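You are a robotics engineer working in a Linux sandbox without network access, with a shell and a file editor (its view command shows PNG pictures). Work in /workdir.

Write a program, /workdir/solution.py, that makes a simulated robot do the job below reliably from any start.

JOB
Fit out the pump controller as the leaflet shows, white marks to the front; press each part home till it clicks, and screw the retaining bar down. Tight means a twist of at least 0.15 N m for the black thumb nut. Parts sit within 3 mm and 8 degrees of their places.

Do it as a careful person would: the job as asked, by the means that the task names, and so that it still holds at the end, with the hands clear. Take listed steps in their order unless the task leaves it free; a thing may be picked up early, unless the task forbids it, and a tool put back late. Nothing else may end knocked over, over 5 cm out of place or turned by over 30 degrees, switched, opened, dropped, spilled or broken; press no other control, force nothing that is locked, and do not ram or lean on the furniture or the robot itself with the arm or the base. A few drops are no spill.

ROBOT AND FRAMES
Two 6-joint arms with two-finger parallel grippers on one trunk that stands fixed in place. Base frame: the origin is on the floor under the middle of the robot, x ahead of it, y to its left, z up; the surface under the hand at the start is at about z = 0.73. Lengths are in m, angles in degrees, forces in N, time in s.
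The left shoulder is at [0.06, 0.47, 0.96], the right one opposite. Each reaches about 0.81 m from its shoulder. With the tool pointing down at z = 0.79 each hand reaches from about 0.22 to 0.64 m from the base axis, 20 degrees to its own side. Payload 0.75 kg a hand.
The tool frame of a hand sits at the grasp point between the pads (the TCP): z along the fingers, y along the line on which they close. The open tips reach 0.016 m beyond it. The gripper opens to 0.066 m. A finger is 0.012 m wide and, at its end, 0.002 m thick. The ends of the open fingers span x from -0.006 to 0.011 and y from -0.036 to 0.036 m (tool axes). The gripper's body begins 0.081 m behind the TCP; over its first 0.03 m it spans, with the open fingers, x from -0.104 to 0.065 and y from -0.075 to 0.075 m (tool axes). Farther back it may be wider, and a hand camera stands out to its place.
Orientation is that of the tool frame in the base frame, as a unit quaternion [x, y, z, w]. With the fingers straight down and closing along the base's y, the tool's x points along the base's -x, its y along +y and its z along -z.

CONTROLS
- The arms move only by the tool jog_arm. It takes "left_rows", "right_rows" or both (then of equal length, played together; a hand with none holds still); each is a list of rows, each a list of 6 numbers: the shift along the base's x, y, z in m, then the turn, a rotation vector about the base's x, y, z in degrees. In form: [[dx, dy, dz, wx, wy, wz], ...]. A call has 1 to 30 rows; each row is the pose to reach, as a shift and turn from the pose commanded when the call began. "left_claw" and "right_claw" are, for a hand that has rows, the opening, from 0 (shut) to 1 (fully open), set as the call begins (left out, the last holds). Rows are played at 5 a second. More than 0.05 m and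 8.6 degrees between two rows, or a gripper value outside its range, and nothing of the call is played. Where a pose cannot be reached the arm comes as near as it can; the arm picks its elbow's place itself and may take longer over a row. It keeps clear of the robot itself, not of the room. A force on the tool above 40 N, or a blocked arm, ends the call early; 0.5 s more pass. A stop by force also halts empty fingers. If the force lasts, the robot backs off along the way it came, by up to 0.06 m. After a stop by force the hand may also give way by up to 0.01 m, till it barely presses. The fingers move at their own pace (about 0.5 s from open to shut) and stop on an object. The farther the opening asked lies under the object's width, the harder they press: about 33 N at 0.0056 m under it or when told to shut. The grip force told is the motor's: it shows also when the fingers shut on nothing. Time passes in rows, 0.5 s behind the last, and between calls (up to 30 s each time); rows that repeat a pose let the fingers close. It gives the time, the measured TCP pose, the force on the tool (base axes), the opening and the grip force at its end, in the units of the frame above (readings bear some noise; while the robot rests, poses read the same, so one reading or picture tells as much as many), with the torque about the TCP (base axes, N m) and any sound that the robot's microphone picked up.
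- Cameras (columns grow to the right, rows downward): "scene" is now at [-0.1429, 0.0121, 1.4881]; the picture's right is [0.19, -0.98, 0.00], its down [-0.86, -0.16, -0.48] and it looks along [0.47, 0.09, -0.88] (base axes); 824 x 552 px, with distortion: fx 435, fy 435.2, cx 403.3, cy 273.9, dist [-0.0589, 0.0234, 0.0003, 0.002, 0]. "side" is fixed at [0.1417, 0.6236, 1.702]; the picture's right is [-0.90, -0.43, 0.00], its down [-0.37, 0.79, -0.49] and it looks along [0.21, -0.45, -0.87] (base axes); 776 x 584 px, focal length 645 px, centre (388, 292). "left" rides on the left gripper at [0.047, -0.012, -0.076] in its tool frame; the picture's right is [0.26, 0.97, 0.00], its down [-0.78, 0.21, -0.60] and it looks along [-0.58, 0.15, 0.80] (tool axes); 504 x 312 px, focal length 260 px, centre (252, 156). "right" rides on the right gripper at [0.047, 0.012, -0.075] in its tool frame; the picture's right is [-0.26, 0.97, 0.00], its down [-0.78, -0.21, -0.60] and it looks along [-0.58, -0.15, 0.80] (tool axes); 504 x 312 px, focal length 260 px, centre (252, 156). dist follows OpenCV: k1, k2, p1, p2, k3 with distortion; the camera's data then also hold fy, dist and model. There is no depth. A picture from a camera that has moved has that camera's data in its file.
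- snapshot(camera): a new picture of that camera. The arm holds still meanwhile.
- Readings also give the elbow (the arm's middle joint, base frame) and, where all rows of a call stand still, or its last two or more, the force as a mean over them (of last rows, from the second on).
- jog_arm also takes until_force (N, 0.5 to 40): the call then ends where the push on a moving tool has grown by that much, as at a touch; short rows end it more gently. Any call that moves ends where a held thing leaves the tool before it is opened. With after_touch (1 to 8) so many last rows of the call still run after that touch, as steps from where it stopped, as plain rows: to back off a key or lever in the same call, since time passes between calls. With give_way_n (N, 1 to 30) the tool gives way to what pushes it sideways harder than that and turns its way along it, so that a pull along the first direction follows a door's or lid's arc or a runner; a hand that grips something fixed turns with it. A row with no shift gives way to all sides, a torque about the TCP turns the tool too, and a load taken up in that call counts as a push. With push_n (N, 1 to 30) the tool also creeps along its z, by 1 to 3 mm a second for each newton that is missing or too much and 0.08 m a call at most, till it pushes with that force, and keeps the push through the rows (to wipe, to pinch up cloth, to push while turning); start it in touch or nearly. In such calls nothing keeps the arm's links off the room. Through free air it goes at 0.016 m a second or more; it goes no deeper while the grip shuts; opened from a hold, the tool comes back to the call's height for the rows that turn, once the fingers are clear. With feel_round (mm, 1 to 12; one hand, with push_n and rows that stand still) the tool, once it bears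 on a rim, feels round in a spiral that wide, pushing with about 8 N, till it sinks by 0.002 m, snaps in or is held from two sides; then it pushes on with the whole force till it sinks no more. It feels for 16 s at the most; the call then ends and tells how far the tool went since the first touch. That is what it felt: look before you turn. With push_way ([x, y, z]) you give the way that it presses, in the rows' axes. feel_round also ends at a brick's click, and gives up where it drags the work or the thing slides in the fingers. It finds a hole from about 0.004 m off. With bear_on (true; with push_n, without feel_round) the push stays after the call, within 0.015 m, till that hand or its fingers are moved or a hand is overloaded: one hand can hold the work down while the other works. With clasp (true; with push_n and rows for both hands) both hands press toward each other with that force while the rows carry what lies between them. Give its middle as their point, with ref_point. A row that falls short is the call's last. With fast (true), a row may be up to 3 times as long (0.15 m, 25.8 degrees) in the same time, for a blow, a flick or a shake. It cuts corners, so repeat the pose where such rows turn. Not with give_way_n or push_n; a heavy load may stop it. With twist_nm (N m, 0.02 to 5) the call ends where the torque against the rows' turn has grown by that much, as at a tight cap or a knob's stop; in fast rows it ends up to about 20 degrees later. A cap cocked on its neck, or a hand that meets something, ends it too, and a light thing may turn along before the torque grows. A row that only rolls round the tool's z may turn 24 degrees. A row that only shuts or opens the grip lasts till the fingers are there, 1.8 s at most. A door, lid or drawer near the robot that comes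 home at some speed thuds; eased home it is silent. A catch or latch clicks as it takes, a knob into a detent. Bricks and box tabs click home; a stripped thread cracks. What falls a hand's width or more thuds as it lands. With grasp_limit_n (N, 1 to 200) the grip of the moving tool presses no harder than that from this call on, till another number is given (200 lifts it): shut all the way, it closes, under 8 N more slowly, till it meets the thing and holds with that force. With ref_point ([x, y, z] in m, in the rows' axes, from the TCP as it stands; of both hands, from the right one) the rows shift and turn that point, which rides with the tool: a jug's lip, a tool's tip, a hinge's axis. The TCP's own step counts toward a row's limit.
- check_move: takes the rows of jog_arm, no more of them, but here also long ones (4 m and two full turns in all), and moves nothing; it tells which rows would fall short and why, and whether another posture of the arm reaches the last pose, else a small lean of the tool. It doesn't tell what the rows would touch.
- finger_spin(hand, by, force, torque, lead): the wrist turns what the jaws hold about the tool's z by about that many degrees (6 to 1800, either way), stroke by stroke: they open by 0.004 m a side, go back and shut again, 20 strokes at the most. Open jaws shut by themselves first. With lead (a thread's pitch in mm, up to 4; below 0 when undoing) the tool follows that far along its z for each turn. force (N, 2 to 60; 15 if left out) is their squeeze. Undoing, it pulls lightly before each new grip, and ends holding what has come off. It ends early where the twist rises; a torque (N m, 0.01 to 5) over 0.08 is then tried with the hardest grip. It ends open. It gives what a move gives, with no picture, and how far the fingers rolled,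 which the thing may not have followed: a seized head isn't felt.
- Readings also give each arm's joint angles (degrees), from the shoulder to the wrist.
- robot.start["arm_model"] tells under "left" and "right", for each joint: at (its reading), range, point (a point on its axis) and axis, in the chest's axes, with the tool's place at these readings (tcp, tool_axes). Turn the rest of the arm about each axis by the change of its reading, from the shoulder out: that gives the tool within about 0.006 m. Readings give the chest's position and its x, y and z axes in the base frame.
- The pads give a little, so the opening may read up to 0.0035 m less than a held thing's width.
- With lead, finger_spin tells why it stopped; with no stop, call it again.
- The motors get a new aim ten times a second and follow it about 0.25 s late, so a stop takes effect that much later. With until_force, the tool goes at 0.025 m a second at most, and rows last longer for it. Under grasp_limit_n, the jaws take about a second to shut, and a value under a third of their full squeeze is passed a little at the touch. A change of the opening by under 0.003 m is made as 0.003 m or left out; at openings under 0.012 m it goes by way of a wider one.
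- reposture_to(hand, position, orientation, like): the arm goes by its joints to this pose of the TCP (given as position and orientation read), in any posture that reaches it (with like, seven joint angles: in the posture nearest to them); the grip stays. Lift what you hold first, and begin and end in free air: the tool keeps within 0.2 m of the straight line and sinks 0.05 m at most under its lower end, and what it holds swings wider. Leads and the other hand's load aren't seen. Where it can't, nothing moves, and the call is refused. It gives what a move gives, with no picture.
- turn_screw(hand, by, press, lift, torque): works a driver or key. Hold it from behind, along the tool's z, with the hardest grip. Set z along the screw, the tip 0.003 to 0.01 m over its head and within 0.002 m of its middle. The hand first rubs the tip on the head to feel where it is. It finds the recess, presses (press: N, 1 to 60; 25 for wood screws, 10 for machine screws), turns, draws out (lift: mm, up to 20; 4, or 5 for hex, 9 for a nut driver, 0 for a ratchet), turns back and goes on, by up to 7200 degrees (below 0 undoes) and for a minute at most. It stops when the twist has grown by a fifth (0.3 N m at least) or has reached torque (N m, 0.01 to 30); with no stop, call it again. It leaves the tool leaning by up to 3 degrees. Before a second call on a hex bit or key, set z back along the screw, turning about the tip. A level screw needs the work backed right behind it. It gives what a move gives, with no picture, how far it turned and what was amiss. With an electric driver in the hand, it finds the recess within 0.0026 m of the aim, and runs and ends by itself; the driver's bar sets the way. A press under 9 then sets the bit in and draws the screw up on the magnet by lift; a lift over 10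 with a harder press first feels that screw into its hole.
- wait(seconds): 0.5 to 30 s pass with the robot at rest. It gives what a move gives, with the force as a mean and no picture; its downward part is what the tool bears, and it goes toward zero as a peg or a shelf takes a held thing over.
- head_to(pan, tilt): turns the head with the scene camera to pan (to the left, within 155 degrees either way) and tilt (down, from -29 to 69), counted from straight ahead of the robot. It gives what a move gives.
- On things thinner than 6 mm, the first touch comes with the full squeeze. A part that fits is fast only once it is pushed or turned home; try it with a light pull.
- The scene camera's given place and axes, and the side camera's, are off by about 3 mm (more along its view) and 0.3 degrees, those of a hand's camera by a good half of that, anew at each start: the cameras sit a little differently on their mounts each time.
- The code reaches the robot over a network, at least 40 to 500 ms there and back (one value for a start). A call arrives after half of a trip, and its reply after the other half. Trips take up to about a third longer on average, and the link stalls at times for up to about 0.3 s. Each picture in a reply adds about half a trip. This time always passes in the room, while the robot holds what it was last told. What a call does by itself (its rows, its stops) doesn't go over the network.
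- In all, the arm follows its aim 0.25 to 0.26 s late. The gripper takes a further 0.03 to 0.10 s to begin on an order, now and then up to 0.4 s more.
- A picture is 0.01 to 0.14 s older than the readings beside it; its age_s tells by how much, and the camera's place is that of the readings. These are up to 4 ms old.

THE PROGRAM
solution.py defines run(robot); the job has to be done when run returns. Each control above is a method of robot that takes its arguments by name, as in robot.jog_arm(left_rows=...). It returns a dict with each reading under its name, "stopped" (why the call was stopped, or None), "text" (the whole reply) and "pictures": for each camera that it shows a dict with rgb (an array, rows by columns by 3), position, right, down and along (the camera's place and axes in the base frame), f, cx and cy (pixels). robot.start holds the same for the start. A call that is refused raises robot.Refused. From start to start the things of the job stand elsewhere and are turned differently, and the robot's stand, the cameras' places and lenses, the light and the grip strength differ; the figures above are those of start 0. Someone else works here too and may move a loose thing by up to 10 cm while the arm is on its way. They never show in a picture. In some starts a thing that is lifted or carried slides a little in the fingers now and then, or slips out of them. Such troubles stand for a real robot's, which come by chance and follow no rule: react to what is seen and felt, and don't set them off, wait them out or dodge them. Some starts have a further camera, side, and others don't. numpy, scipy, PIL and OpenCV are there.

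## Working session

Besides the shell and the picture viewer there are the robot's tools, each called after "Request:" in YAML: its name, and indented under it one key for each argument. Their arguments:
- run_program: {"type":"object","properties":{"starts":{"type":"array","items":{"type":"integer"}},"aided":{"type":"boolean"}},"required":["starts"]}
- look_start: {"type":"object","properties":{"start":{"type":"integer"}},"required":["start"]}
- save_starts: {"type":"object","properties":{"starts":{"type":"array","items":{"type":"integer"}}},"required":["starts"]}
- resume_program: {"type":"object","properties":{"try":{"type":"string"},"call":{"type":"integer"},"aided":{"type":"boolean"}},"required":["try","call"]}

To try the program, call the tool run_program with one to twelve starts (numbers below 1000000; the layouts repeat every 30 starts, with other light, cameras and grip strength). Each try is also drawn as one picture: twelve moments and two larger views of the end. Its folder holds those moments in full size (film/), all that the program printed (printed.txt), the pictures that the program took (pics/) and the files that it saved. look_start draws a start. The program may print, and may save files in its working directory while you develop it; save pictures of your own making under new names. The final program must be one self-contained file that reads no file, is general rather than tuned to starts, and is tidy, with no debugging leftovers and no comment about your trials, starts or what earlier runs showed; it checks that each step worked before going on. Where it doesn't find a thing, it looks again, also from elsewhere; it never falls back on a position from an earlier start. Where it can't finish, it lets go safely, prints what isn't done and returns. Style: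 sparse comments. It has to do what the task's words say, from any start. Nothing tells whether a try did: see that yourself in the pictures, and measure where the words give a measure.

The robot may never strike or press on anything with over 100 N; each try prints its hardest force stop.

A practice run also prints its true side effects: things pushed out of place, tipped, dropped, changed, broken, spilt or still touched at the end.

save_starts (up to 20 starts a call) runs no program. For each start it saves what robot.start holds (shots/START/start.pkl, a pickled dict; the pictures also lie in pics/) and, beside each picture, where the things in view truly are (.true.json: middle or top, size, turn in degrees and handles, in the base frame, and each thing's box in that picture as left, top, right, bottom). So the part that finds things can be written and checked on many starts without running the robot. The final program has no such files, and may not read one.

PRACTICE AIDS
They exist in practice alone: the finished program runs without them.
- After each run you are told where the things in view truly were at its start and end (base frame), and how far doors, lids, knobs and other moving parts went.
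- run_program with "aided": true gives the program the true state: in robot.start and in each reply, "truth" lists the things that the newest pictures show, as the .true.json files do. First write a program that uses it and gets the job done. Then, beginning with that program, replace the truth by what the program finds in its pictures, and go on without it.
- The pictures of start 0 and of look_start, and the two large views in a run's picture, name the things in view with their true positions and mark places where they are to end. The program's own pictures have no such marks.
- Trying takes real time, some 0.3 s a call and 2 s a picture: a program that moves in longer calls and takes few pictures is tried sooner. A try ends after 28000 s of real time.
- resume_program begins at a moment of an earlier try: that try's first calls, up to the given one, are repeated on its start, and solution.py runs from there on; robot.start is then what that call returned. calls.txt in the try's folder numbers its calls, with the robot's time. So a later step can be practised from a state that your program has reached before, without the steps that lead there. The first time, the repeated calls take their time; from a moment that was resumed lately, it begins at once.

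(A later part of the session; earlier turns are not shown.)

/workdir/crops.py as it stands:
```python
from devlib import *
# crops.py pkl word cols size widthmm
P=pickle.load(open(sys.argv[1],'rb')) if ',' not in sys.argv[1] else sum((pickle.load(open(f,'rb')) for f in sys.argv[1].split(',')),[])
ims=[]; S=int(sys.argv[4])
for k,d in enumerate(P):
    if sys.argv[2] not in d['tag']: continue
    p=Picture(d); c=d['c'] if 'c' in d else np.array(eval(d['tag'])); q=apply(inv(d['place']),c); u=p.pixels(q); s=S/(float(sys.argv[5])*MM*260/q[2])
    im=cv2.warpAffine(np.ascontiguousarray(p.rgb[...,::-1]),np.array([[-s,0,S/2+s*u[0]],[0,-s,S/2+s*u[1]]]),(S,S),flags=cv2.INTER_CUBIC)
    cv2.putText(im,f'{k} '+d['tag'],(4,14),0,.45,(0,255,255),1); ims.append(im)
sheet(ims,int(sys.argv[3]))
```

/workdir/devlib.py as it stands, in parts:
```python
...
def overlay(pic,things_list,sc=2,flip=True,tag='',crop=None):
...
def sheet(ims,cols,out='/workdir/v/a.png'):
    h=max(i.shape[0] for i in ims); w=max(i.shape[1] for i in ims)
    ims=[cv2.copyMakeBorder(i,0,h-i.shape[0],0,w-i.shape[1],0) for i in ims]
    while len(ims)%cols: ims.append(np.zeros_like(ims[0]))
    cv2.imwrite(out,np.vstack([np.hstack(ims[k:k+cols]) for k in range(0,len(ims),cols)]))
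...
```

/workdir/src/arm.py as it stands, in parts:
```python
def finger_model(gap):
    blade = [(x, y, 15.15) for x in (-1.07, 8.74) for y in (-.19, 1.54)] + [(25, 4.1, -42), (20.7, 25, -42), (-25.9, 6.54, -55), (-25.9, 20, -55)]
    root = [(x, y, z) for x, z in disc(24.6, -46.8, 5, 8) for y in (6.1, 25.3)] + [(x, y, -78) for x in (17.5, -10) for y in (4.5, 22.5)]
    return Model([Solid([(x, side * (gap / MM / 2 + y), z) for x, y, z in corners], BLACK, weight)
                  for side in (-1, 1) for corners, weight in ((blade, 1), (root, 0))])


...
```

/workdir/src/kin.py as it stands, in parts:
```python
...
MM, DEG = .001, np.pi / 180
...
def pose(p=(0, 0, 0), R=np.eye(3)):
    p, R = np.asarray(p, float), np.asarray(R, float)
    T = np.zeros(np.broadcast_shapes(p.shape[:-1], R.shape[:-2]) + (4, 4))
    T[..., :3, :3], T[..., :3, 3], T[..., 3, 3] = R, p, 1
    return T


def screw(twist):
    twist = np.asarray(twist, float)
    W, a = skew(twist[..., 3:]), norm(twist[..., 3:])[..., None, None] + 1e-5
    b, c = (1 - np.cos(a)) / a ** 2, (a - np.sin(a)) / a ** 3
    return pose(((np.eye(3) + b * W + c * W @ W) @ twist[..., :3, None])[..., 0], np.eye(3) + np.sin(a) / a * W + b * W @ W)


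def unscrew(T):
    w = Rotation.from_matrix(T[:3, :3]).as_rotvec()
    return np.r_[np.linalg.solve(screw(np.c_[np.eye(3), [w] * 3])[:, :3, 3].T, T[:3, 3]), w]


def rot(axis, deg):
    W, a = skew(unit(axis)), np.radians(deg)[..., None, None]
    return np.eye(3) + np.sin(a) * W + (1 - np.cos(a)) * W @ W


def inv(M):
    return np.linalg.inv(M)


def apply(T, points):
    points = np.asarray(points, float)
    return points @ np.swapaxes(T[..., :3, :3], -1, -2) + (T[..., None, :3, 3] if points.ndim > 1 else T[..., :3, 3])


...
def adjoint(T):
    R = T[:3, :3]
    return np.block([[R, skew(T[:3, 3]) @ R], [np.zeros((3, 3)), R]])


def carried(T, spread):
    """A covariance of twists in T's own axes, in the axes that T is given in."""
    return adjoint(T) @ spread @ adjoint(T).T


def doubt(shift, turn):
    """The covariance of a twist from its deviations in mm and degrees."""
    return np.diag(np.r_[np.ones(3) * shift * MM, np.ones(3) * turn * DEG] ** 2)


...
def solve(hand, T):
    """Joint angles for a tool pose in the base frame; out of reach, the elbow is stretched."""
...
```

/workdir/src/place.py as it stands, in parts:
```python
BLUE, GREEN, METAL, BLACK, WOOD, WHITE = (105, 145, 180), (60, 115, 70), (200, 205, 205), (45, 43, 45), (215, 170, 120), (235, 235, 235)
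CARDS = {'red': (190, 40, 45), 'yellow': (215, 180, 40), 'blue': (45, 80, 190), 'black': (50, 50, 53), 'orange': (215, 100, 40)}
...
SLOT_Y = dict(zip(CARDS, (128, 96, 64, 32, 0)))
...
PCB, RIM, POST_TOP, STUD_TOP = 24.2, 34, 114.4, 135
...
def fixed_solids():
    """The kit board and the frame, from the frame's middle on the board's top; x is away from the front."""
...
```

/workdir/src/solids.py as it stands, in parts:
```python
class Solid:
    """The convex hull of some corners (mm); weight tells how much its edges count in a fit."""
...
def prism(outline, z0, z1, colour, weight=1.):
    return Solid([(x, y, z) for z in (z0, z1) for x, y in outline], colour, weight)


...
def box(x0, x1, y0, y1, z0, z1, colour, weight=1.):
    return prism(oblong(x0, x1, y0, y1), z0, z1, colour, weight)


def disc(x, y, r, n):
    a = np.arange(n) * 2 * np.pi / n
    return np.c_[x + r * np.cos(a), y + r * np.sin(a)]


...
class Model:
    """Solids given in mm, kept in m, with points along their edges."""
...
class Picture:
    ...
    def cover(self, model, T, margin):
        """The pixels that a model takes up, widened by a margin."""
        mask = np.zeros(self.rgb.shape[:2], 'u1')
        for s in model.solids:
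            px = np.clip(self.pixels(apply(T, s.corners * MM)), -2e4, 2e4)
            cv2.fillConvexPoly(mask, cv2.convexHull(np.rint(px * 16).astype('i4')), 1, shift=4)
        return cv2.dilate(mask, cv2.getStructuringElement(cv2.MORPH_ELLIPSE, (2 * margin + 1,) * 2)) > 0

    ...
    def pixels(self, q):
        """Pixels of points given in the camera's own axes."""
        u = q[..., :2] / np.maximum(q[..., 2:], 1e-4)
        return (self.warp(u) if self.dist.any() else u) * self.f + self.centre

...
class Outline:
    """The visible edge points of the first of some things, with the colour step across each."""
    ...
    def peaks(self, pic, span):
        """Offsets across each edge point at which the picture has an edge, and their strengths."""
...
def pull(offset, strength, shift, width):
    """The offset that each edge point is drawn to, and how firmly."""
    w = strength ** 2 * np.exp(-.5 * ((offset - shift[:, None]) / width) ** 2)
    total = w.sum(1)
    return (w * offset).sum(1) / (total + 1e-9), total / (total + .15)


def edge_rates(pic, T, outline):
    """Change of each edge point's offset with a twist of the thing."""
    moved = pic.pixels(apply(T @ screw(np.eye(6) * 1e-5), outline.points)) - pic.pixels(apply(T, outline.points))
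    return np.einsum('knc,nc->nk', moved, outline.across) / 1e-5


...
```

View /workdir/v/a.png

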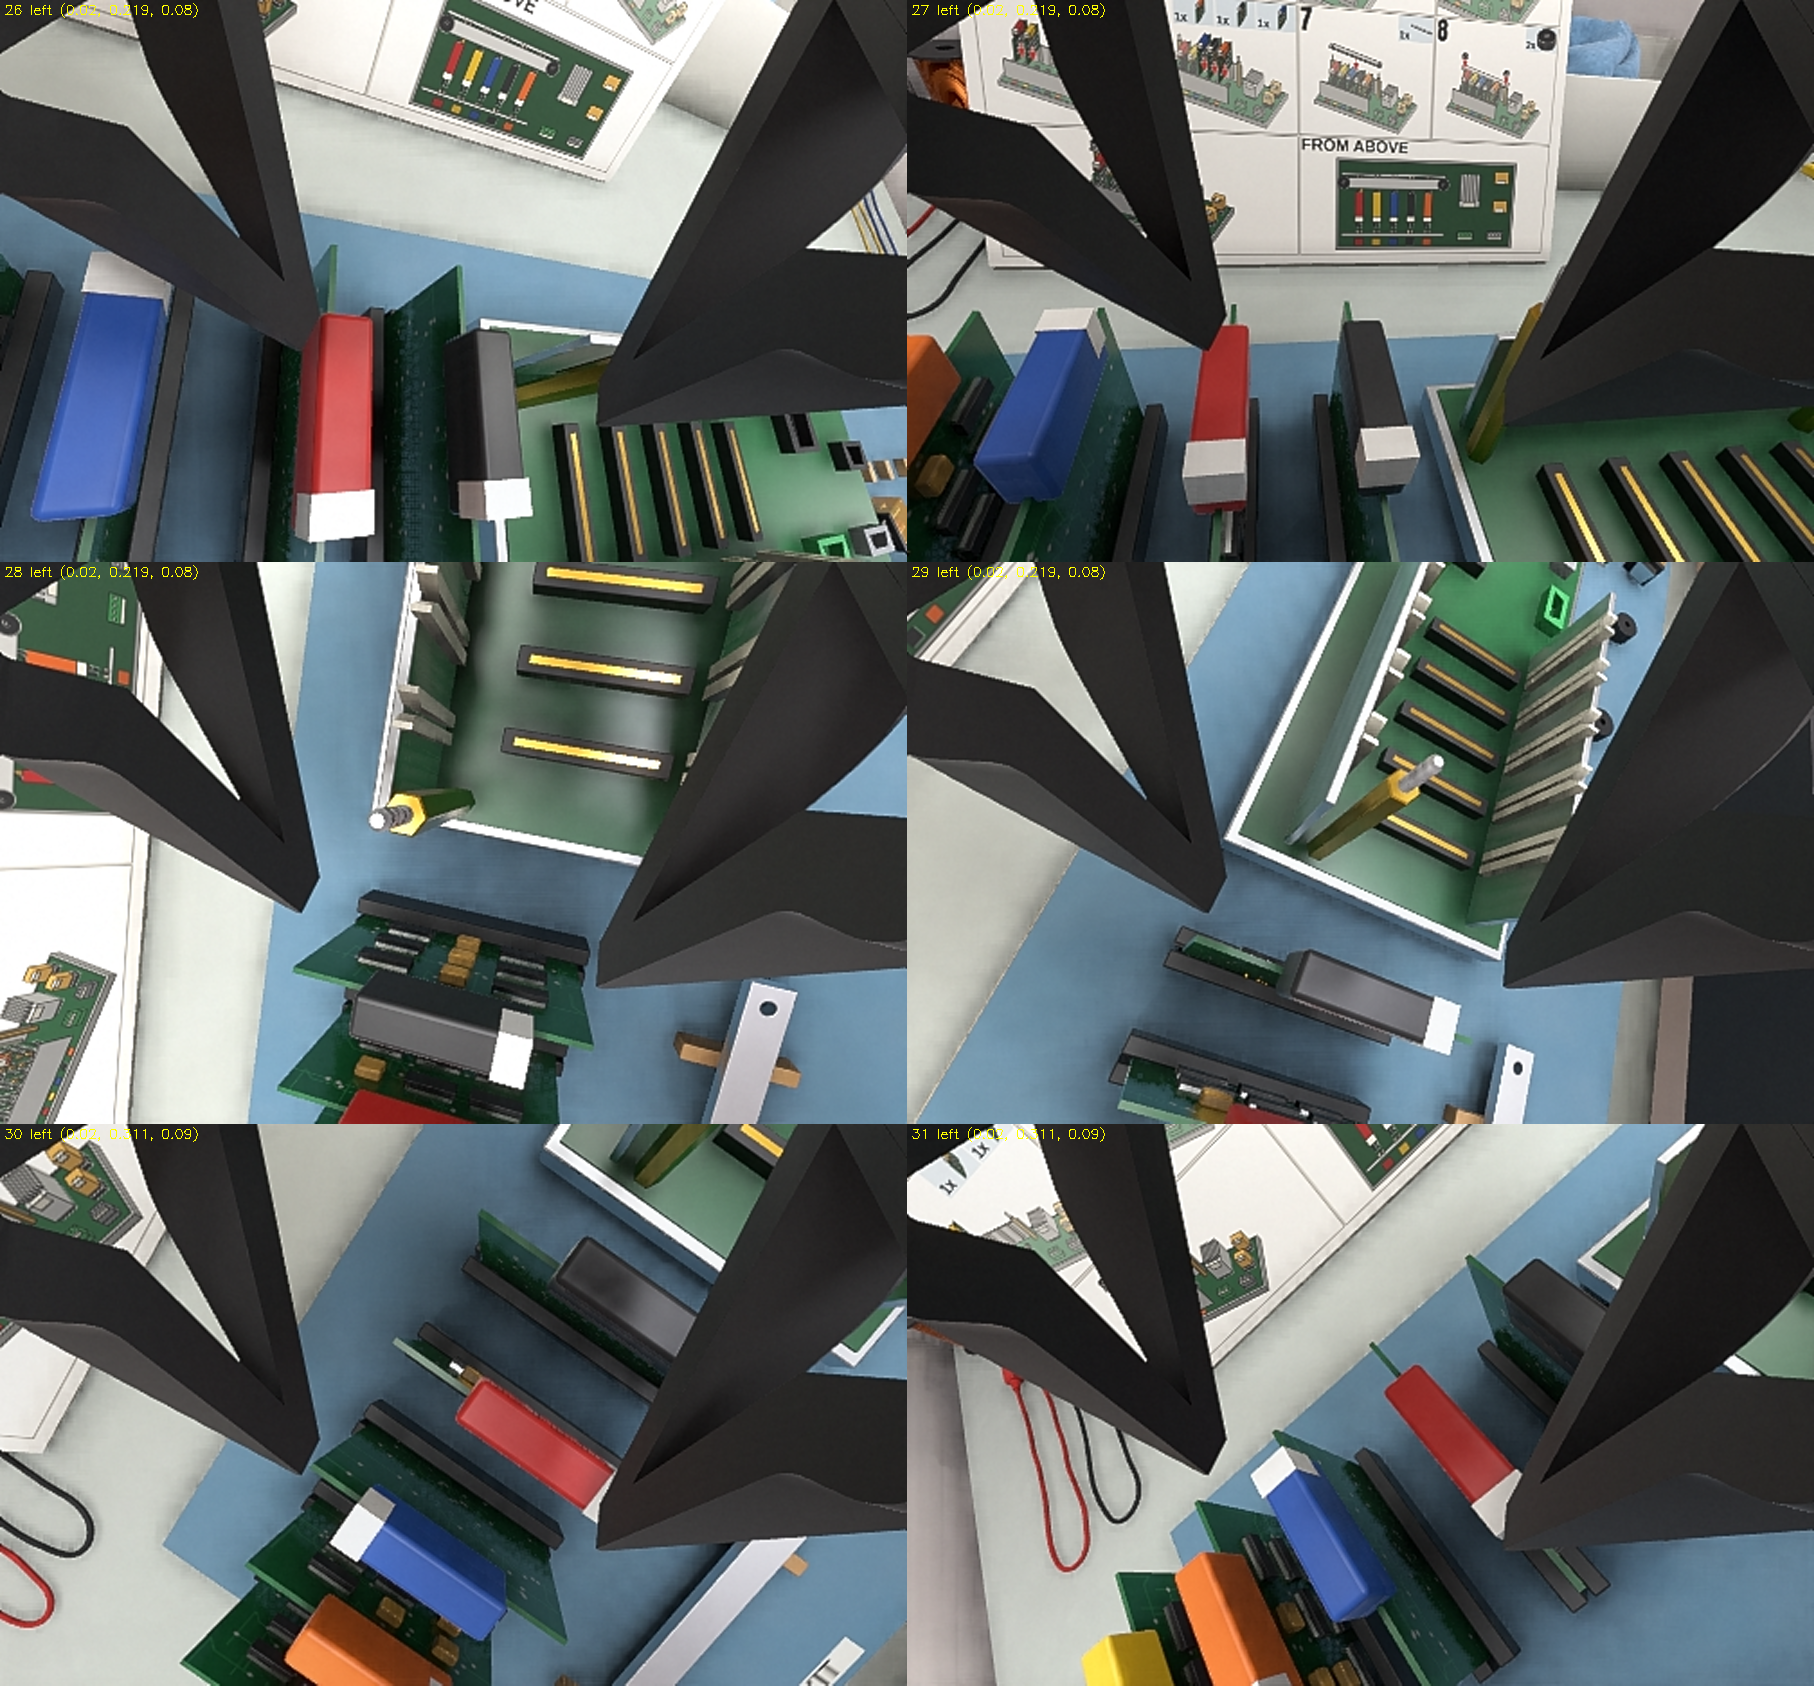

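View /workdir/v/b.png

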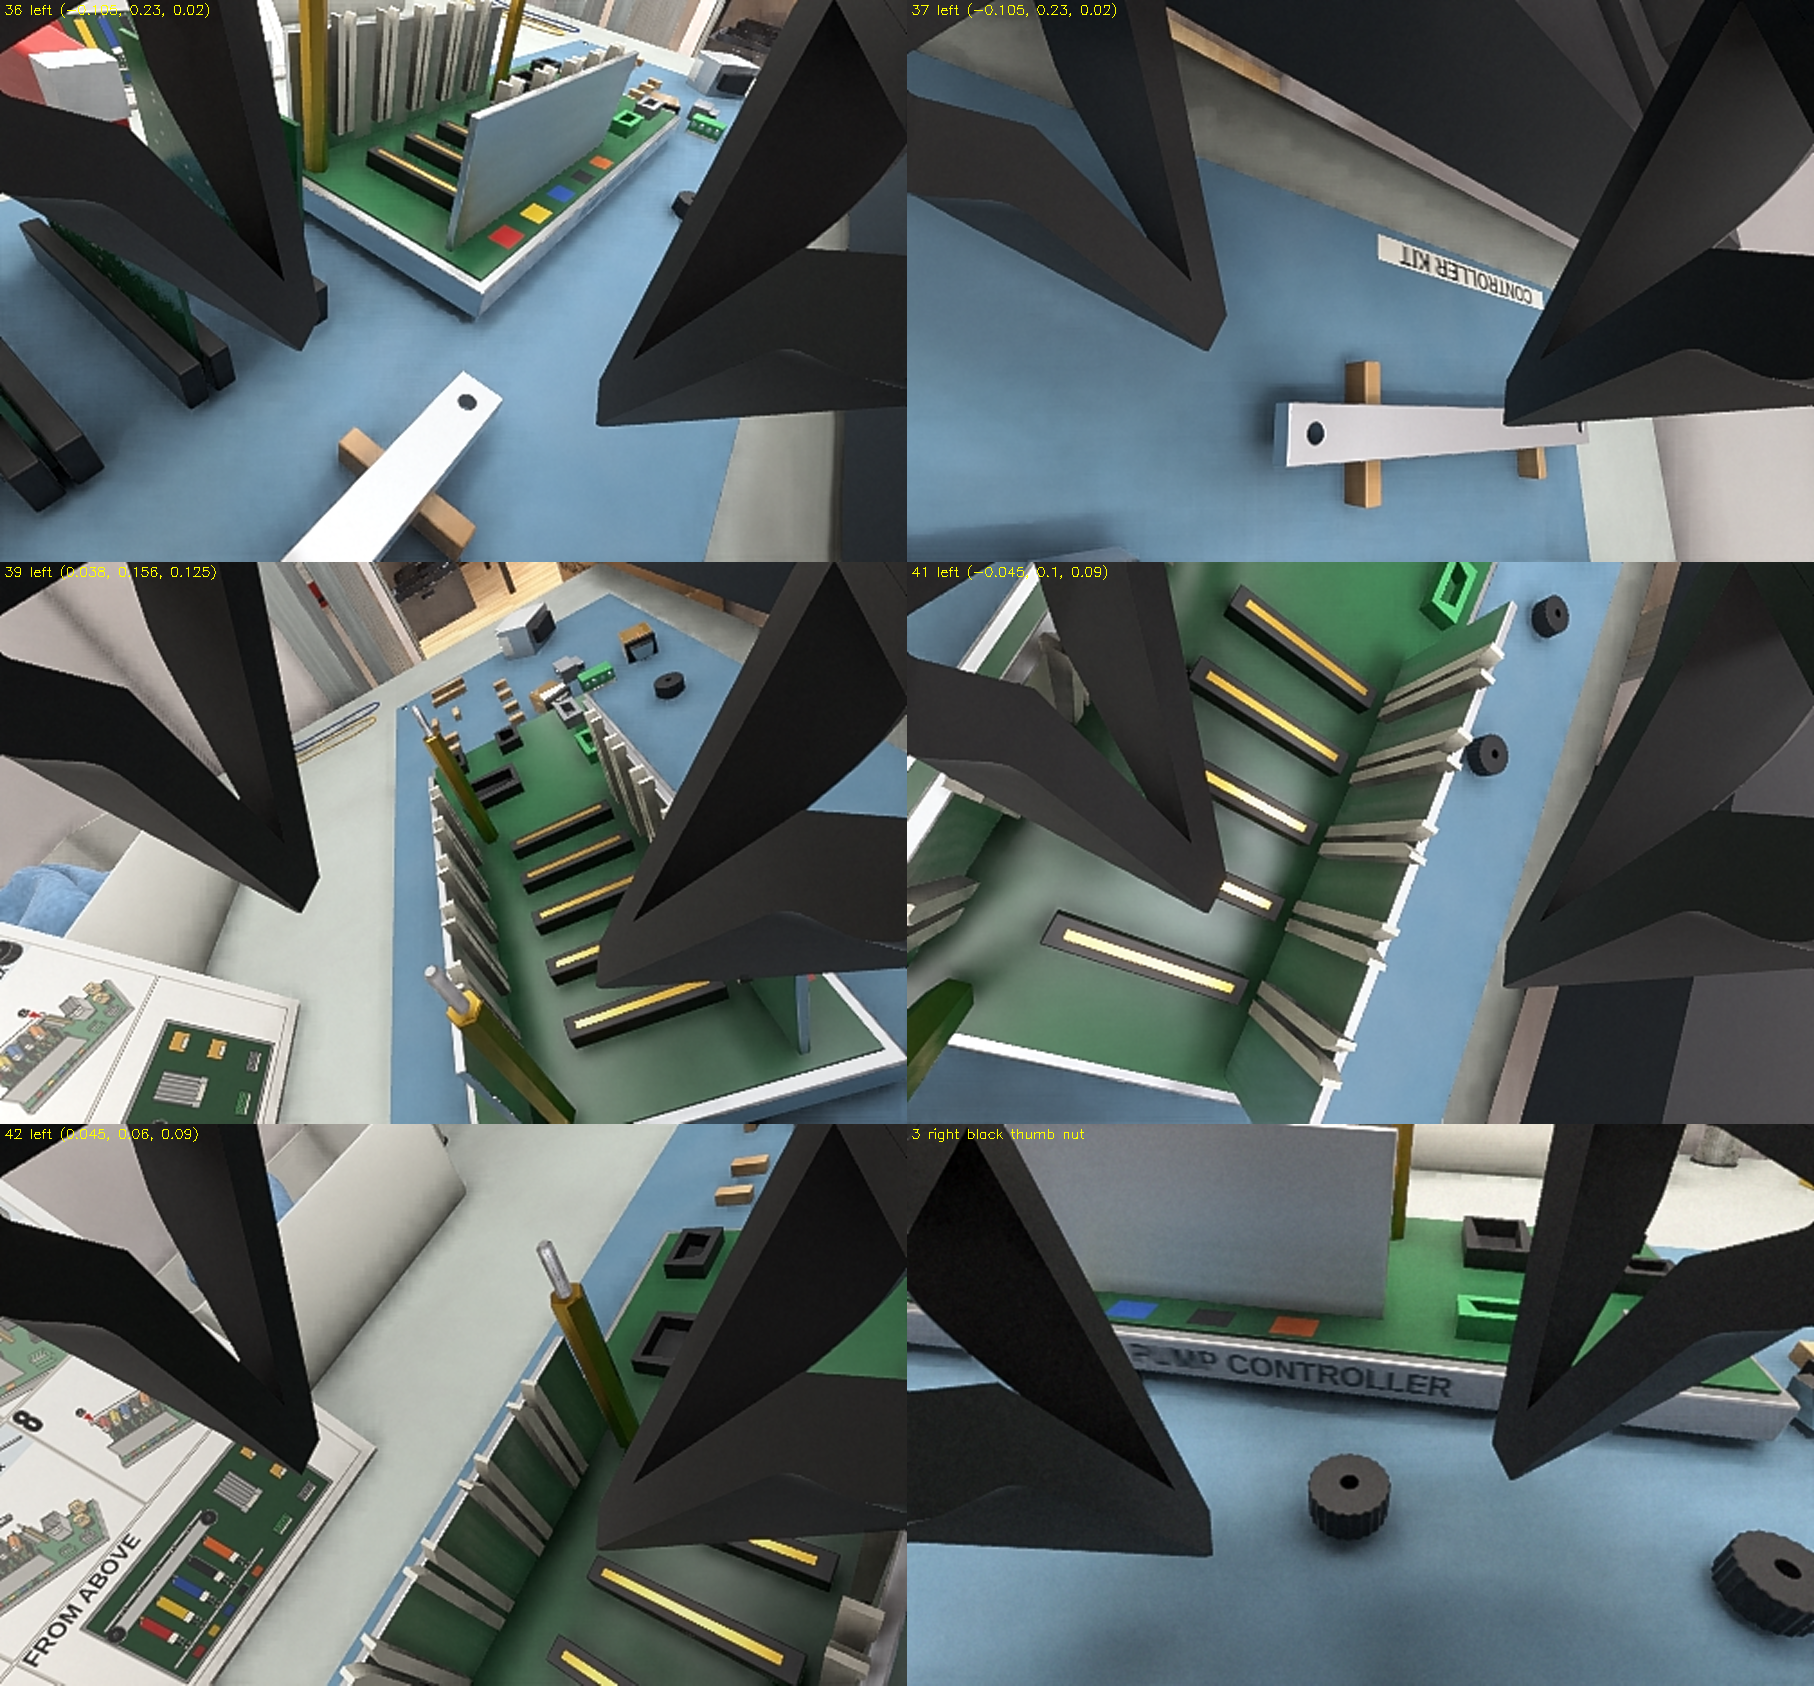

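```bash
cd /workdir; cat > ba.py <<'E'
from devlib import *
def load(f,want=lambda d:True):
    out=[]
    for k,d in enumerate(pickle.load(open(f,'rb'))):
        if d.get('place') is None or not want(d): continue
        p=Picture(d); p.place,p.spread,p.tag,p.d,p.k=d['place'].copy(),d['spread'],d['tag'],d,k
        p.hidden=p.cover(finger_model(d['gap']),inv(d['mount']),4); p.guess=p.place.copy(); p.things=[]
        out.append(p)
    return out
def bundle(pics,build,par,sig,objs,spans=(6,4,3,2,2,2),inflate=doubt(.5,.2),verbose=True):
    """par: name->value; sig: name->sigma (free ones); objs: key->[model name,pose,spread or None]; pic.things: keys"""
    names=list(sig); keys=[k for k in objs if objs[k][2] is not None]; p0=dict(par); o0={k:objs[k][1].copy() for k in keys}
    N=len(names)+6*len(keys)+6*len(pics); oi={k:len(names)+6*i for i,k in enumerate(keys)}; c0=len(names)+6*len(keys)
    for span in spans:
        M={n:Model(s) for n,s in build(par).items()}
        dC={}
        for j,n in enumerate(names):
            for m,s in build(dict(par,**{n:par[n]+.01})).items():
                d=(np.vstack([x.corners for x in s])/1000-M[m].corners)/.01
                if np.abs(d).max()>0: dC.setdefault(m,[]).append((j,d))
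        blocks=[]
        for i,p in enumerate(pics):
            things=[(M[objs[k][0]],inv(p.place)@objs[k][1]) for k in p.things]
            for a,k in enumerate(p.things):
                model,T=things[a]; e=Outline(p,[things[a]]+things[:a]+things[a+1:],most=1500)
                if len(e.px)<8: continue
                off,st=e.peaks(p,span); Jo=edge_rates(p,T,e); cols=[c0+6*i+np.arange(6)]; Js=[-Jo@adjoint(inv(objs[k][1]))]
                if k in oi: cols.append(oi[k]+np.arange(6)); Js.append(Jo)
                for j,d in dC.get(objs[k][0],[]):
                    en,al=model.ends[e.index],model.along[e.index,None]; dp=d[en[:,0]]*(1-al)+d[en[:,1]]*al
                    cols.append([j]); Js.append(np.einsum('nc,nc->n',p.pixels(apply(T,e.points+dp*.01))-e.px,e.across)[:,None]/.01)
                L=len(np.unique(np.rint(e.px/4),axis=0))*3
                blocks.append((np.concatenate(cols),np.hstack(Js),off,st,e.weights*min(L/5,200)/len(e.px),i,k))
        P=np.zeros((N,N)); away=np.zeros(N)
        for j,n in enumerate(names): P[j,j]=1/sig[n]**2; away[j]=par[n]-p0[n]
        for k in keys: s=slice(oi[k],oi[k]+6); P[s,s]=inv(objs[k][2]); away[s]=unscrew(inv(o0[k])@objs[k][1])
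        for i,p in enumerate(pics): s=slice(c0+6*i,c0+6*i+6); P[s,s]=inv(p.spread+carried(p.guess,inflate)); away[s]=unscrew(p.place@inv(p.guess))
        d=np.zeros(N)
        for width in np.geomspace(span/1.5,max(.7,span/4),5):
            H=P.copy(); g=-P@away; sc={}
            for cols,J,off,st,w,i,k in blocks:
                dr,f=pull(off,st,J@d[cols],width); H[np.ix_(cols,cols)]+=J.T@(J*(f*w)[:,None]); g[cols]+=J.T@(f*w*dr); sc.setdefault(objs[k][0],[]).append(f@w/w.sum())
            d=np.linalg.solve(H,g)
        for j,n in enumerate(names): par[n]+=d[j]
        for k in keys: objs[k][1]=objs[k][1]@screw(d[oi[k]:oi[k]+6])
        for i,p in enumerate(pics): p.place=screw(d[c0+6*i:c0+6*i+6])@p.place
    C=inv(H)
    if verbose:
        print({m:round(float(np.mean(v)),2) for m,v in sc.items()})
        print(', '.join(f'{n}={par[n]:.2f}±{C[j,j]**.5:.2f}' for j,n in enumerate(names)))
    return {n:Model(s) for n,s in build(par).items()}
def show(pics,M,objs,cols=2,sc=1.8,out='/workdir/v/a.png',crop=None):
    ims=[]
    for p in pics:
        things=[(M[objs[k][0]],inv(p.place)@objs[k][1]) for k in p.things]
        tl=[[things[a]]+things[:a]+things[a+1:] for a in range(len(things))]
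        if crop:
            q=apply(inv(p.place),objs[p.things[1]][1]@np.r_[crop[2],1])[:3] if False else apply(inv(p.place),apply(objs[p.things[1]][1],crop[2]))
            s=crop[0]/(crop[1]*MM*260/q[2]); ims.append(overlay(p,tl,s,tag=f'{p.k} {p.tag}',crop=(p.pixels(q),crop[0])))
        else: ims.append(overlay(p,tl,sc,tag=f'{p.k} {p.tag}'))
    sheet(ims,cols,out)
def told(T): return (T[:3,3]/MM).round(1).tolist(),(Rotation.from_matrix(T[:3,:3]).as_rotvec()/DEG).round(1).tolist()
E
cat > t.py <<'E'
from ba import *
A=[load(f'runs/006_start{s}/pics.pkl',lambda d:d['cam']=='left') for s in (0,9)]
RACKY=dict(black=219,red=264,blue=311,orange=354,yellow=399)
par=dict(cw=50,ct=.8,ctop=86,h0=-42,h1=14,hw=6,hz0=84,hz1=106,w1=-32,ww=6.2,wz0=94,wz1=106.2,rx0=-45,rx1=45,rg=1.5,rw=7,rz=14,
  bl=102,bw=9,bt=8,hy=92,hr=3.2,sx=25,sy=62,sw=5,sz=12,
  r0=42,r1=51,g0=1.2,g1=5.4,rz0=34,rz1=86,f0=3,f1=6,fz=94,px=38,py0=156,py1=-28,pr=5.65,pt=114.4,sr=2.5,st=135)
def build(p):
    g=type('g',(),p); out={}
    for n,c in CARDS.items():
        out[n]=[box(-g.cw,g.cw,-g.ct,g.ct,0,g.ctop,(25,75,45)),box(g.h0+.3,g.h1,-g.hw,g.hw,g.hz0,g.hz1,c),box(g.h0,g.w1,-g.ww,g.ww,g.wz0,g.wz1,WHITE)]
    out['rails']=[box(g.rx0,g.rx1,a*g.rg,a*g.rw,0,g.rz,BLACK) for a in(-1,1)]
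    out['bar']=[box(-g.bw,g.bw,-g.bl,g.bl,0,g.bt,(215,215,220))]+[prism(disc(0,a*g.hy,g.hr,8),g.bt-1,g.bt+.05,BLACK) for a in(-1,1)]
    out['rest']=[box(-g.sx,g.sx,a*g.sy-g.sw,a*g.sy+g.sw,0,g.sz,WOOD) for a in (-1,1)]
    S=fixed_solids(); S=[s for s in S if tuple(s.colour) not in((170,170,155),(120,100,20)) and s.corners[:,2].max()<130]
    for y in SLOT_Y.values():
        for a in(-1,1):
            for b in(-1,1):
                S+=[box(g.r0*a,g.r1*a,y+g.g0*b,y+g.g1*b,g.rz0,g.rz1,(190,190,175),.3),Solid([(x*a,y+v*b,z) for x in(g.r0,g.r1) for v,z in((g.g0,g.rz1),(g.g1,g.rz1),(g.f0,g.fz),(g.f1,g.fz))],(220,220,205),.5)]
    for y in(g.py0,g.py1): S+=[prism(disc(g.px,y,g.pr,6),PCB,g.pt,(150,120,20)),prism(disc(g.px,y,g.sr,6),g.pt,g.st,METAL,.5)]
    out['fixed']=S
    return out
objs={'fixed':['fixed',pose(),None]}
for s,P in enumerate(A):
    for n,y in RACKY.items():
        objs[s,n]=[n,pose([.025,y*MM,0],rot(Z,180*(n=='blue'))),doubt([1,1,.05],[1.5,.05,.5])]
        objs['r',n]=['rails',pose([.025,y*MM,0]),doubt([1,1,.01],[.01,.01,.01])]
    objs[s,'bar']=['bar',pose([-.105,.31,.012]),doubt([2,2,1],[.1,.1,1])]
    objs['rest']=['rest',pose([-.105,.31,0]),doubt([2,2,.01],[.01,.01,.01])]
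    for p in P: p.things=['fixed','rest',(s,'bar')]+[(s,n) for n in RACKY]+[('r',n) for n in RACKY]
pics=A[0]+A[1]
M=bundle(pics,build,par,{n:3 for n in par},objs,spans=(8,8,6,6,4,3,2,2))
for k,o in objs.items(): print(k,told(o[1]))
show([pics[i] for i in (2,3,4,6,12,17)],M,objs)
pickle.dump((par,objs,[p.place for p in pics]),open('v/ba_left.pkl','wb'))
E
time python t.py
```

```text
{'fixed': 0.6, 'black': 0.59, 'red': 0.6, 'blue': 0.57, 'rails': 0.66, 'orange': 0.61, 'rest': 0.46, 'bar': 0.83, 'yellow': 0.66}
cw=49.94±0.04, ct=1.06±0.03, ctop=88.02±0.10, h0=-35.37±0.12, h1=21.58±0.05, hw=6.84±0.02, hz0=84.75±0.10, hz1=105.72±0.09, w1=-30.42±0.08, ww=7.53±0.07, wz0=93.71±0.18, wz1=107.12±0.15, rx0=-54.49±0.45, rx1=55.22±0.45, rg=1.68±0.04, rw=8.80±0.03, rz=19.47±0.12, bl=102.51±0.13, bw=9.06±0.03, bt=0.11±0.11, hy=92.44±0.26, hr=3.19±0.18, sx=24.81±0.12, sy=60.28±0.09, sw=3.93±0.07, sz=11.31±0.17, r0=45.47±0.11, r1=51.80±0.23, g0=1.12±0.12, g1=6.21±0.13, rz0=34.24±0.70, rz1=84.76±0.43, f0=4.01±0.20, f1=6.17±0.17, fz=94.39±0.22, px=38.01±0.09, py0=156.06±0.10, py1=-28.27±0.26, pr=5.79±0.06, pt=114.32±0.32, sr=2.52±0.15, st=134.38±0.68
fixed ([0.0, 0.0, 0.0], [0.0, 0.0, 0.0])
(0, 'black') ([25.1, 219.7, -0.0], [0.8, -0.0, 0.0])
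('r', 'black') ([24.9, 220.4, 0.0], [0.0, -0.0, 0.0])
(0, 'red') ([25.2, 265.8, 0.0], [1.5, -0.0, 0.0])
('r', 'red') ([25.0, 265.4, 0.0], [0.0, -0.0, -0.0])
(0, 'blue') ([25.2, 310.6, 0.0], [-0.0, 1.5, 179.9])
('r', 'blue') ([25.1, 310.6, 0.0], [0.0, 0.0, 0.0])
(0, 'orange') ([25.3, 355.5, 0.0], [0.9, -0.0, -0.1])
('r', 'orange') ([25.0, 355.9, 0.0], [0.0, 0.0, 0.0])
(0, 'yellow') ([25.3, 401.1, 0.0], [1.1, -0.0, 0.0])
('r', 'yellow') ([25.0, 401.1, 0.0], [0.0, -0.0, 0.0])
(0, 'bar') ([-105.2, 310.6, 18.7], [-0.0, -0.0, -0.0])
rest ([-105.3, 310.6, 0.0], [0.0, -0.0, -0.0])
(1, 'black') ([25.1, 220.3, 0.0], [1.5, -0.0, 0.1])
(1, 'red') ([25.3, 265.7, 0.0], [1.7, 0.0, 0.0])
(1, 'blue') ([25.2, 310.4, 0.0], [-0.0, 2.2, 179.9])
(1, 'orange') ([25.4, 355.7, 0.0], [1.3, -0.0, 0.0])
(1, 'yellow') ([25.4, 401.8, 0.0], [2.0, -0.0, 0.1])
(1, 'bar') ([-105.3, 310.6, 19.1], [-0.0, 0.0, 0.0])
real	0m41.371s
user	0m40.279s
sys	0m1.596s
```

View /workdir/v/a.png

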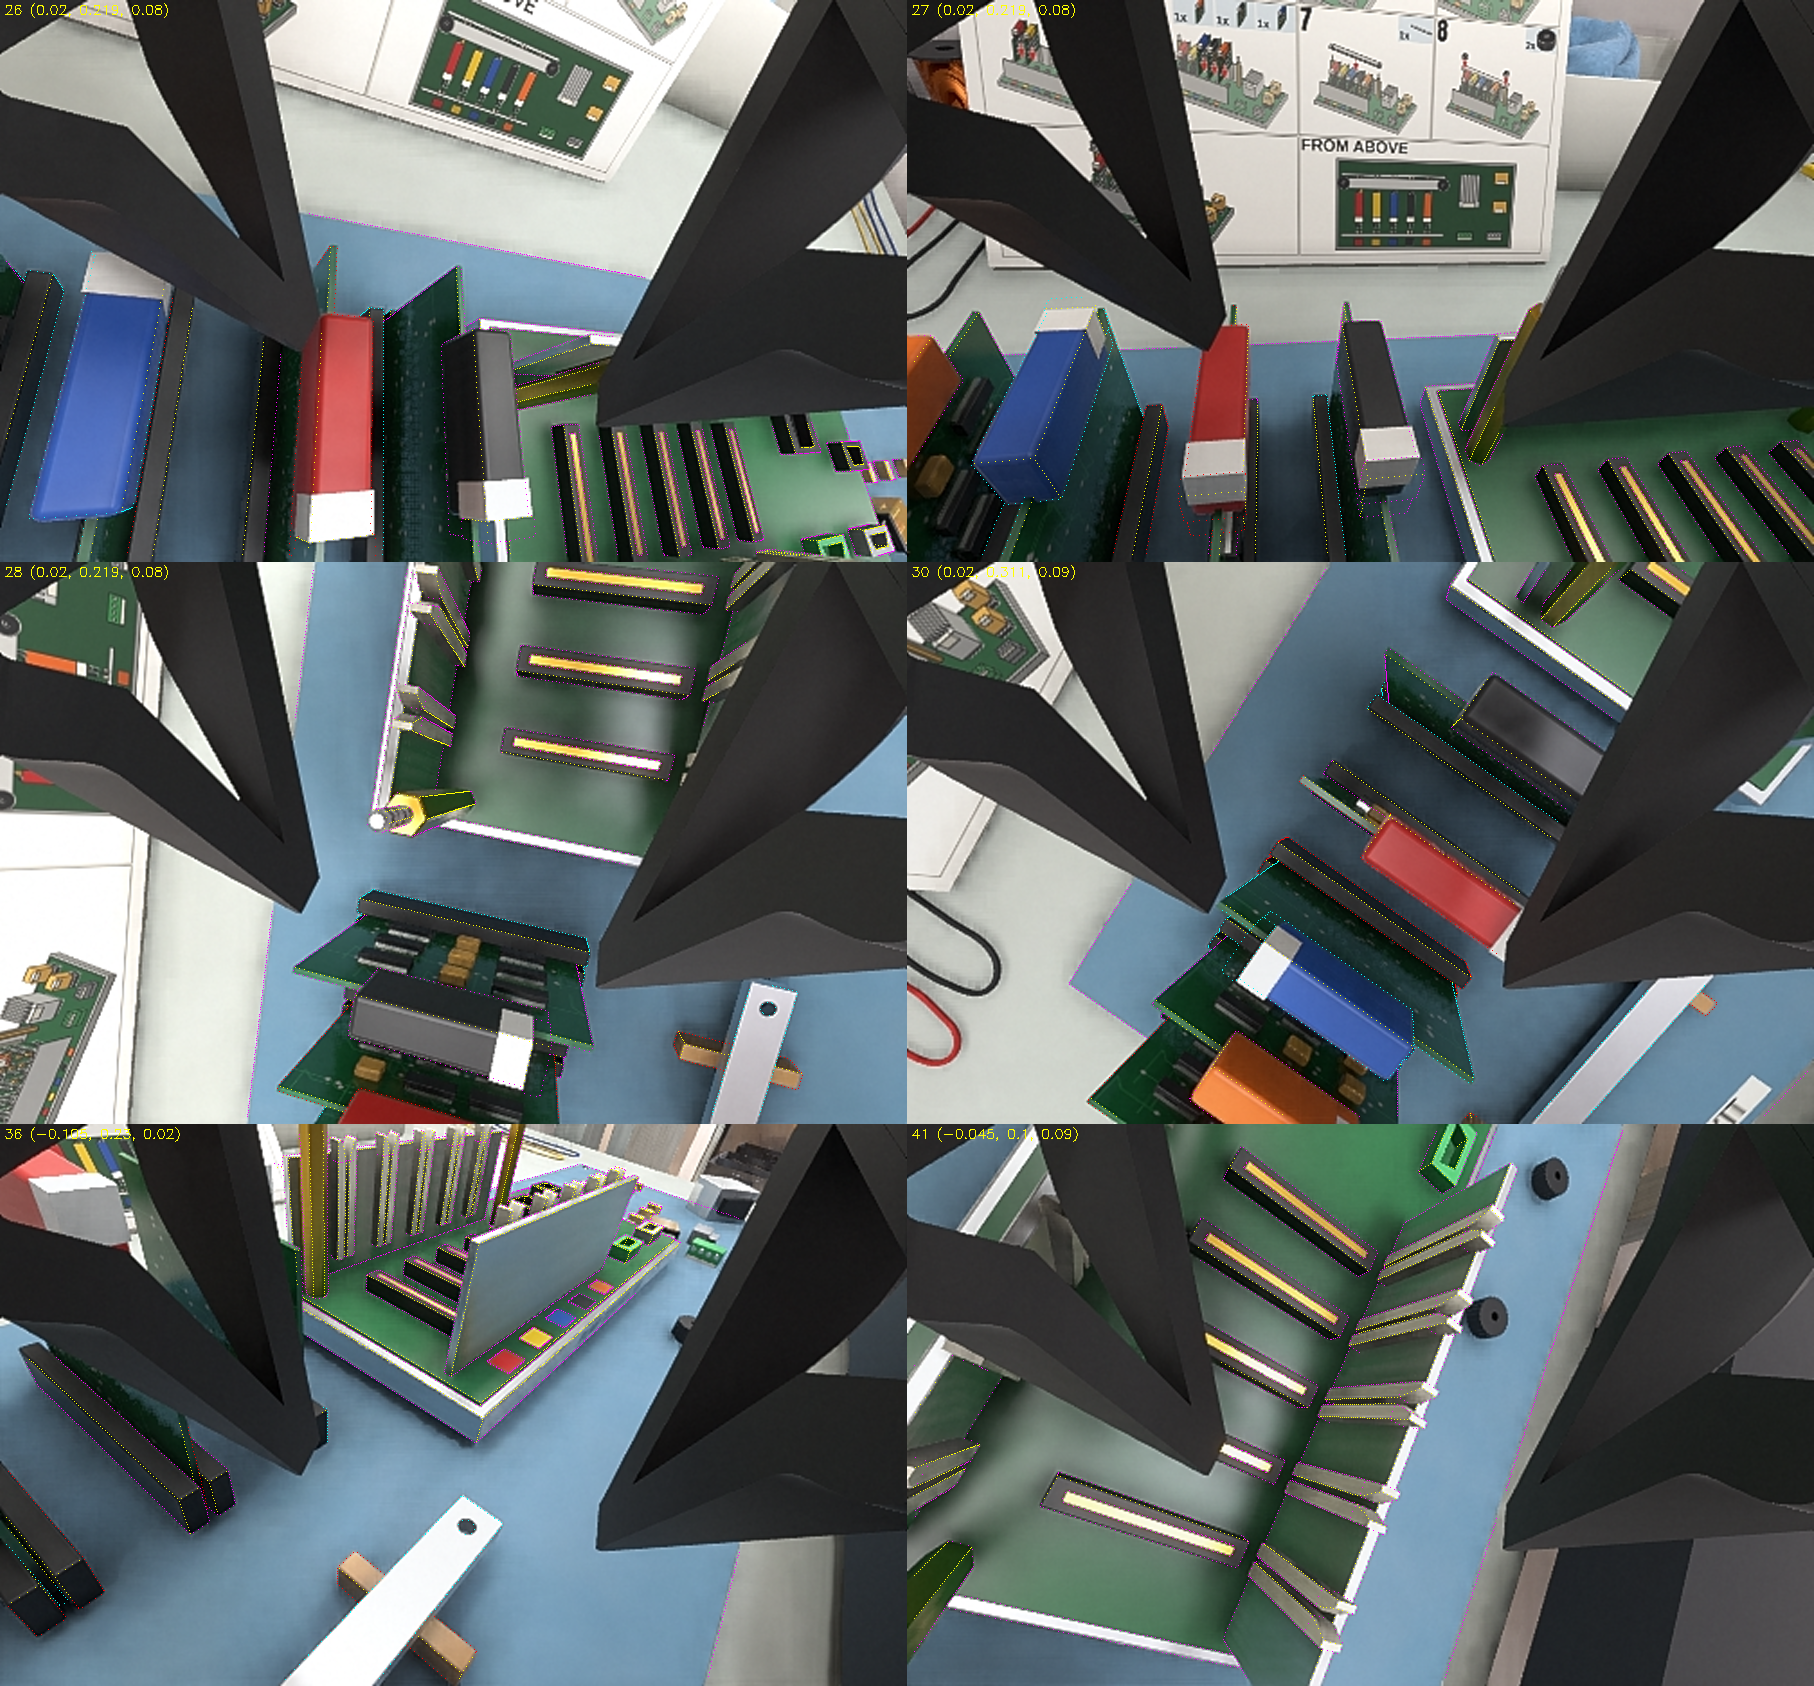

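```bash
cd /workdir; sed -i 's/RACKY=dict(black=219,red=264,blue=311,orange=354,yellow=399)/RACKY=dict(black=220,red=265,blue=310,orange=355,yellow=400)/; s/^par=dict(cw=50.*/par=dict(cw=50,ct=1,ctop=88,h0=-30,h1=21.6,hw=6.9,hz0=84.5,hz1=106,w1=-22,ww=7.2,wz0=94,wz1=106.3,rx0=-55,rx1=55,rg=1.6,rw=8.8,rz=19.6,/; s/r0=42,r1=51,g0=1.2,g1=5.4,rz0=34,rz1=86,f0=3,f1=6,fz=94/r0=45.4,r1=51,g0=1.2,g1=6,rz0=34,rz1=85,f0=4,f1=6.2,fz=94.4/; s/doubt(\[1,1,.01\],\[.01,.01,.01\])/None/; s/spans=(8,8,6,6,4,3,2,2)/spans=(4,3,3,2,2)/; s/{n:3 for n in par}/{n:3 for n in par if n!="bt"}/' t.py
sed -i 's/^show(.*/show([pics[i] for i in (2,3,12,13)],M,objs)/' t.py
python t.py | head -30
python - <<'E'
import pickle,numpy as np
for f in ('runs/006_start0/pics.pkl','runs/006_start9/pics.pkl'):
    seen=[]
    for k,d in enumerate(pickle.load(open(f,'rb'))):
        if 'truth' in d and d['truth'] not in seen: seen.append(d['truth']); print(k,d['truth'],d['c'].round(4))
E
```

```text
{'fixed': 0.59, 'black': 0.67, 'red': 0.71, 'blue': 0.66, 'rails': 0.65, 'orange': 0.69, 'rest': 0.46, 'bar': 0.73, 'yellow': 0.73}
cw=49.80±0.04, ct=1.06±0.02, ctop=88.19±0.09, h0=-30.43±0.05, h1=21.53±0.05, hw=6.79±0.02, hz0=84.96±0.10, hz1=105.82±0.09, w1=-20.78±0.05, ww=7.41±0.03, wz0=92.19±0.12, wz1=106.84±0.10, rx0=-54.34±0.08, rx1=55.05±0.09, rg=1.73±0.04, rw=8.71±0.03, rz=19.88±0.11, bl=102.10±0.14, bw=8.97±0.03, hy=92.13±0.19, hr=3.19±0.13, sx=24.76±0.12, sy=60.07±0.08, sw=3.91±0.07, sz=11.75±0.17, r0=45.45±0.11, r1=51.81±0.23, g0=1.13±0.12, g1=6.21±0.13, rz0=34.23±0.70, rz1=86.22±0.42, f0=4.04±0.21, f1=6.17±0.17, fz=94.34±0.22, px=37.98±0.08, py0=155.95±0.10, py1=-28.23±0.26, pr=5.78±0.06, pt=114.39±0.33, sr=2.53±0.15, st=134.34±0.67
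fixed ([0.0, 0.0, 0.0], [0.0, 0.0, 0.0])
(0, 'black') ([25.1, 219.6, -0.0], [0.9, -0.0, 0.0])
('r', 'black') ([25.0, 220.0, 0.0], [0.0, 0.0, 0.0])
(0, 'red') ([25.1, 265.4, 0.0], [1.5, -0.0, 0.0])
('r', 'red') ([25.0, 265.0, 0.0], [0.0, 0.0, 0.0])
(0, 'blue') ([25.1, 310.0, 0.0], [-0.0, 1.6, 179.9])
('r', 'blue') ([25.0, 310.0, 0.0], [0.0, 0.0, 0.0])
(0, 'orange') ([25.3, 354.9, 0.0], [1.1, -0.0, -0.1])
('r', 'orange') ([25.0, 355.0, 0.0], [0.0, 0.0, 0.0])
(0, 'yellow') ([25.3, 400.3, 0.0], [1.2, -0.0, -0.0])
('r', 'yellow') ([25.0, 400.0, 0.0], [0.0, 0.0, 0.0])
(0, 'bar') ([-104.9, 310.2, 11.4], [0.0, -0.0, -0.0])
rest ([-105.1, 310.2, 0.0], [0.0, -0.0, -0.0])
(1, 'black') ([25.1, 220.0, -0.0], [1.4, -0.0, 0.0])
(1, 'red') ([25.2, 265.2, -0.0], [1.6, -0.0, -0.0])
(1, 'blue') ([25.1, 309.7, 0.0], [-0.0, 2.2, 179.9])
(1, 'orange') ([25.3, 355.2, 0.0], [1.5, -0.0, 0.0])
(1, 'yellow') ([25.4, 401.0, 0.0], [2.1, -0.0, -0.0])
(1, 'bar') ([-105.0, 310.2, 11.7], [0.0, 0.0, -0.1])
3 {'name': 'black thumb nut', 'centre': [0.263, 0.069, 0.747], 'size': [0.023, 0.023, 0.014], 'yaw': 46.0, 'tilt': 0, 'foot_top_z': [0.74, 0.754]} [-0.129 -0.031  0.007]
4 {'name': 'amber relay', 'centre': [0.338, -0.108, 0.75], 'size': [0.028, 0.021, 0.043], 'yaw': 18.0, 'tilt': 90, 'foot_top_z': [0.74, 0.761]} [-0.054 -0.208  0.01 ]
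8 {'name': 'green terminal plug', 'centre': [0.292, -0.118, 0.748], 'size': [0.031, 0.016, 0.026], 'yaw': 179.0, 'tilt': 90, 'foot_top_z': [0.74, 0.756]} [-0.1   -0.218  0.008]
12 {'name': 'amber relay', 'centre': [0.241, -0.135, 0.75], 'size': [0.028, 0.021, 0.043], 'yaw': -10.0, 'tilt': 90, 'foot_top_z': [0.74, 0.761]} [-0.151 -0.235  0.01 ]
16 {'name': 'grey terminal plug', 'centre': [0.305, -0.164, 0.748], 'size': [0.031, 0.016, 0.026], 'yaw': 92.0, 'tilt': 90, 'foot_top_z': [0.74, 0.756]} [-0.087 -0.264  0.008]
20 {'name': 'supply module', 'centre': [0.32, -0.301, 0.76], 'size': [0.04, 0.058, 0.063], 'yaw': -42.0, 'tilt': 90, 'foot_top_z': [0.74, 0.78]} [-0.072 -0.401  0.02 ]
3 {'name': 'black thumb nut', 'centre': [0.243, -0.056, 0.747], 'size': [0.023, 0.023, 0.014], 'yaw': 83.0, 'tilt': 0, 'foot_top_z': [0.74, 0.754]} [-0.149 -0.056  0.007]
4 {'name': 'grey terminal plug', 'centre': [0.278, -0.094, 0.748], 'size': [0.031, 0.016, 0.026], 'yaw': 84.0, 'tilt': 90, 'foot_top_z': [0.74, 0.756]} [-0.114 -0.094  0.008]
8 {'name': 'green terminal plug', 'centre': [0.259, -0.165, 0.748], 'size': [0.031, 0.016, 0.026], 'yaw': -62.0, 'tilt': 90, 'foot_top_z': [0.74, 0.756]} [-0.133 -0.165  0.008]
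12 {'name': 'amber relay', 'centre': [0.418, -0.231, 0.75], 'size': [0.028, 0.021, 0.043], 'yaw': 46.0, 'tilt': 90, 'foot_top_z': [0.74, 0.761]} [ 0.026 -0.231  0.01 ]
16 {'name': 'amber relay', 'centre': [0.45, -0.342, 0.75], 'size': [0.028, 0.021, 0.043], 'yaw': 163.0, 'tilt': 90, 'foot_top_z': [0.74, 0.761]} [ 0.058 -0.342  0.01 ]
20 {'name': 'supply module', 'centre': [0.551, -0.354, 0.755], 'size': [0.04, 0.058, 0.063], 'yaw': 0.0, 'tilt': 79, 'foot_top_z': [0.728, 0.782]} [ 0.159 -0.354  0.015]
```

```bash
cd /workdir; python crops.py runs/006_start0/pics.pkl,runs/006_start9/pics.pkl terminal 4 400 60; cp v/a.png v/b.png; python crops.py runs/006_start0/pics.pkl,runs/006_start9/pics.pkl relay 4 400 75; cp v/a.png v/c.png
```

```text
(no output)
```

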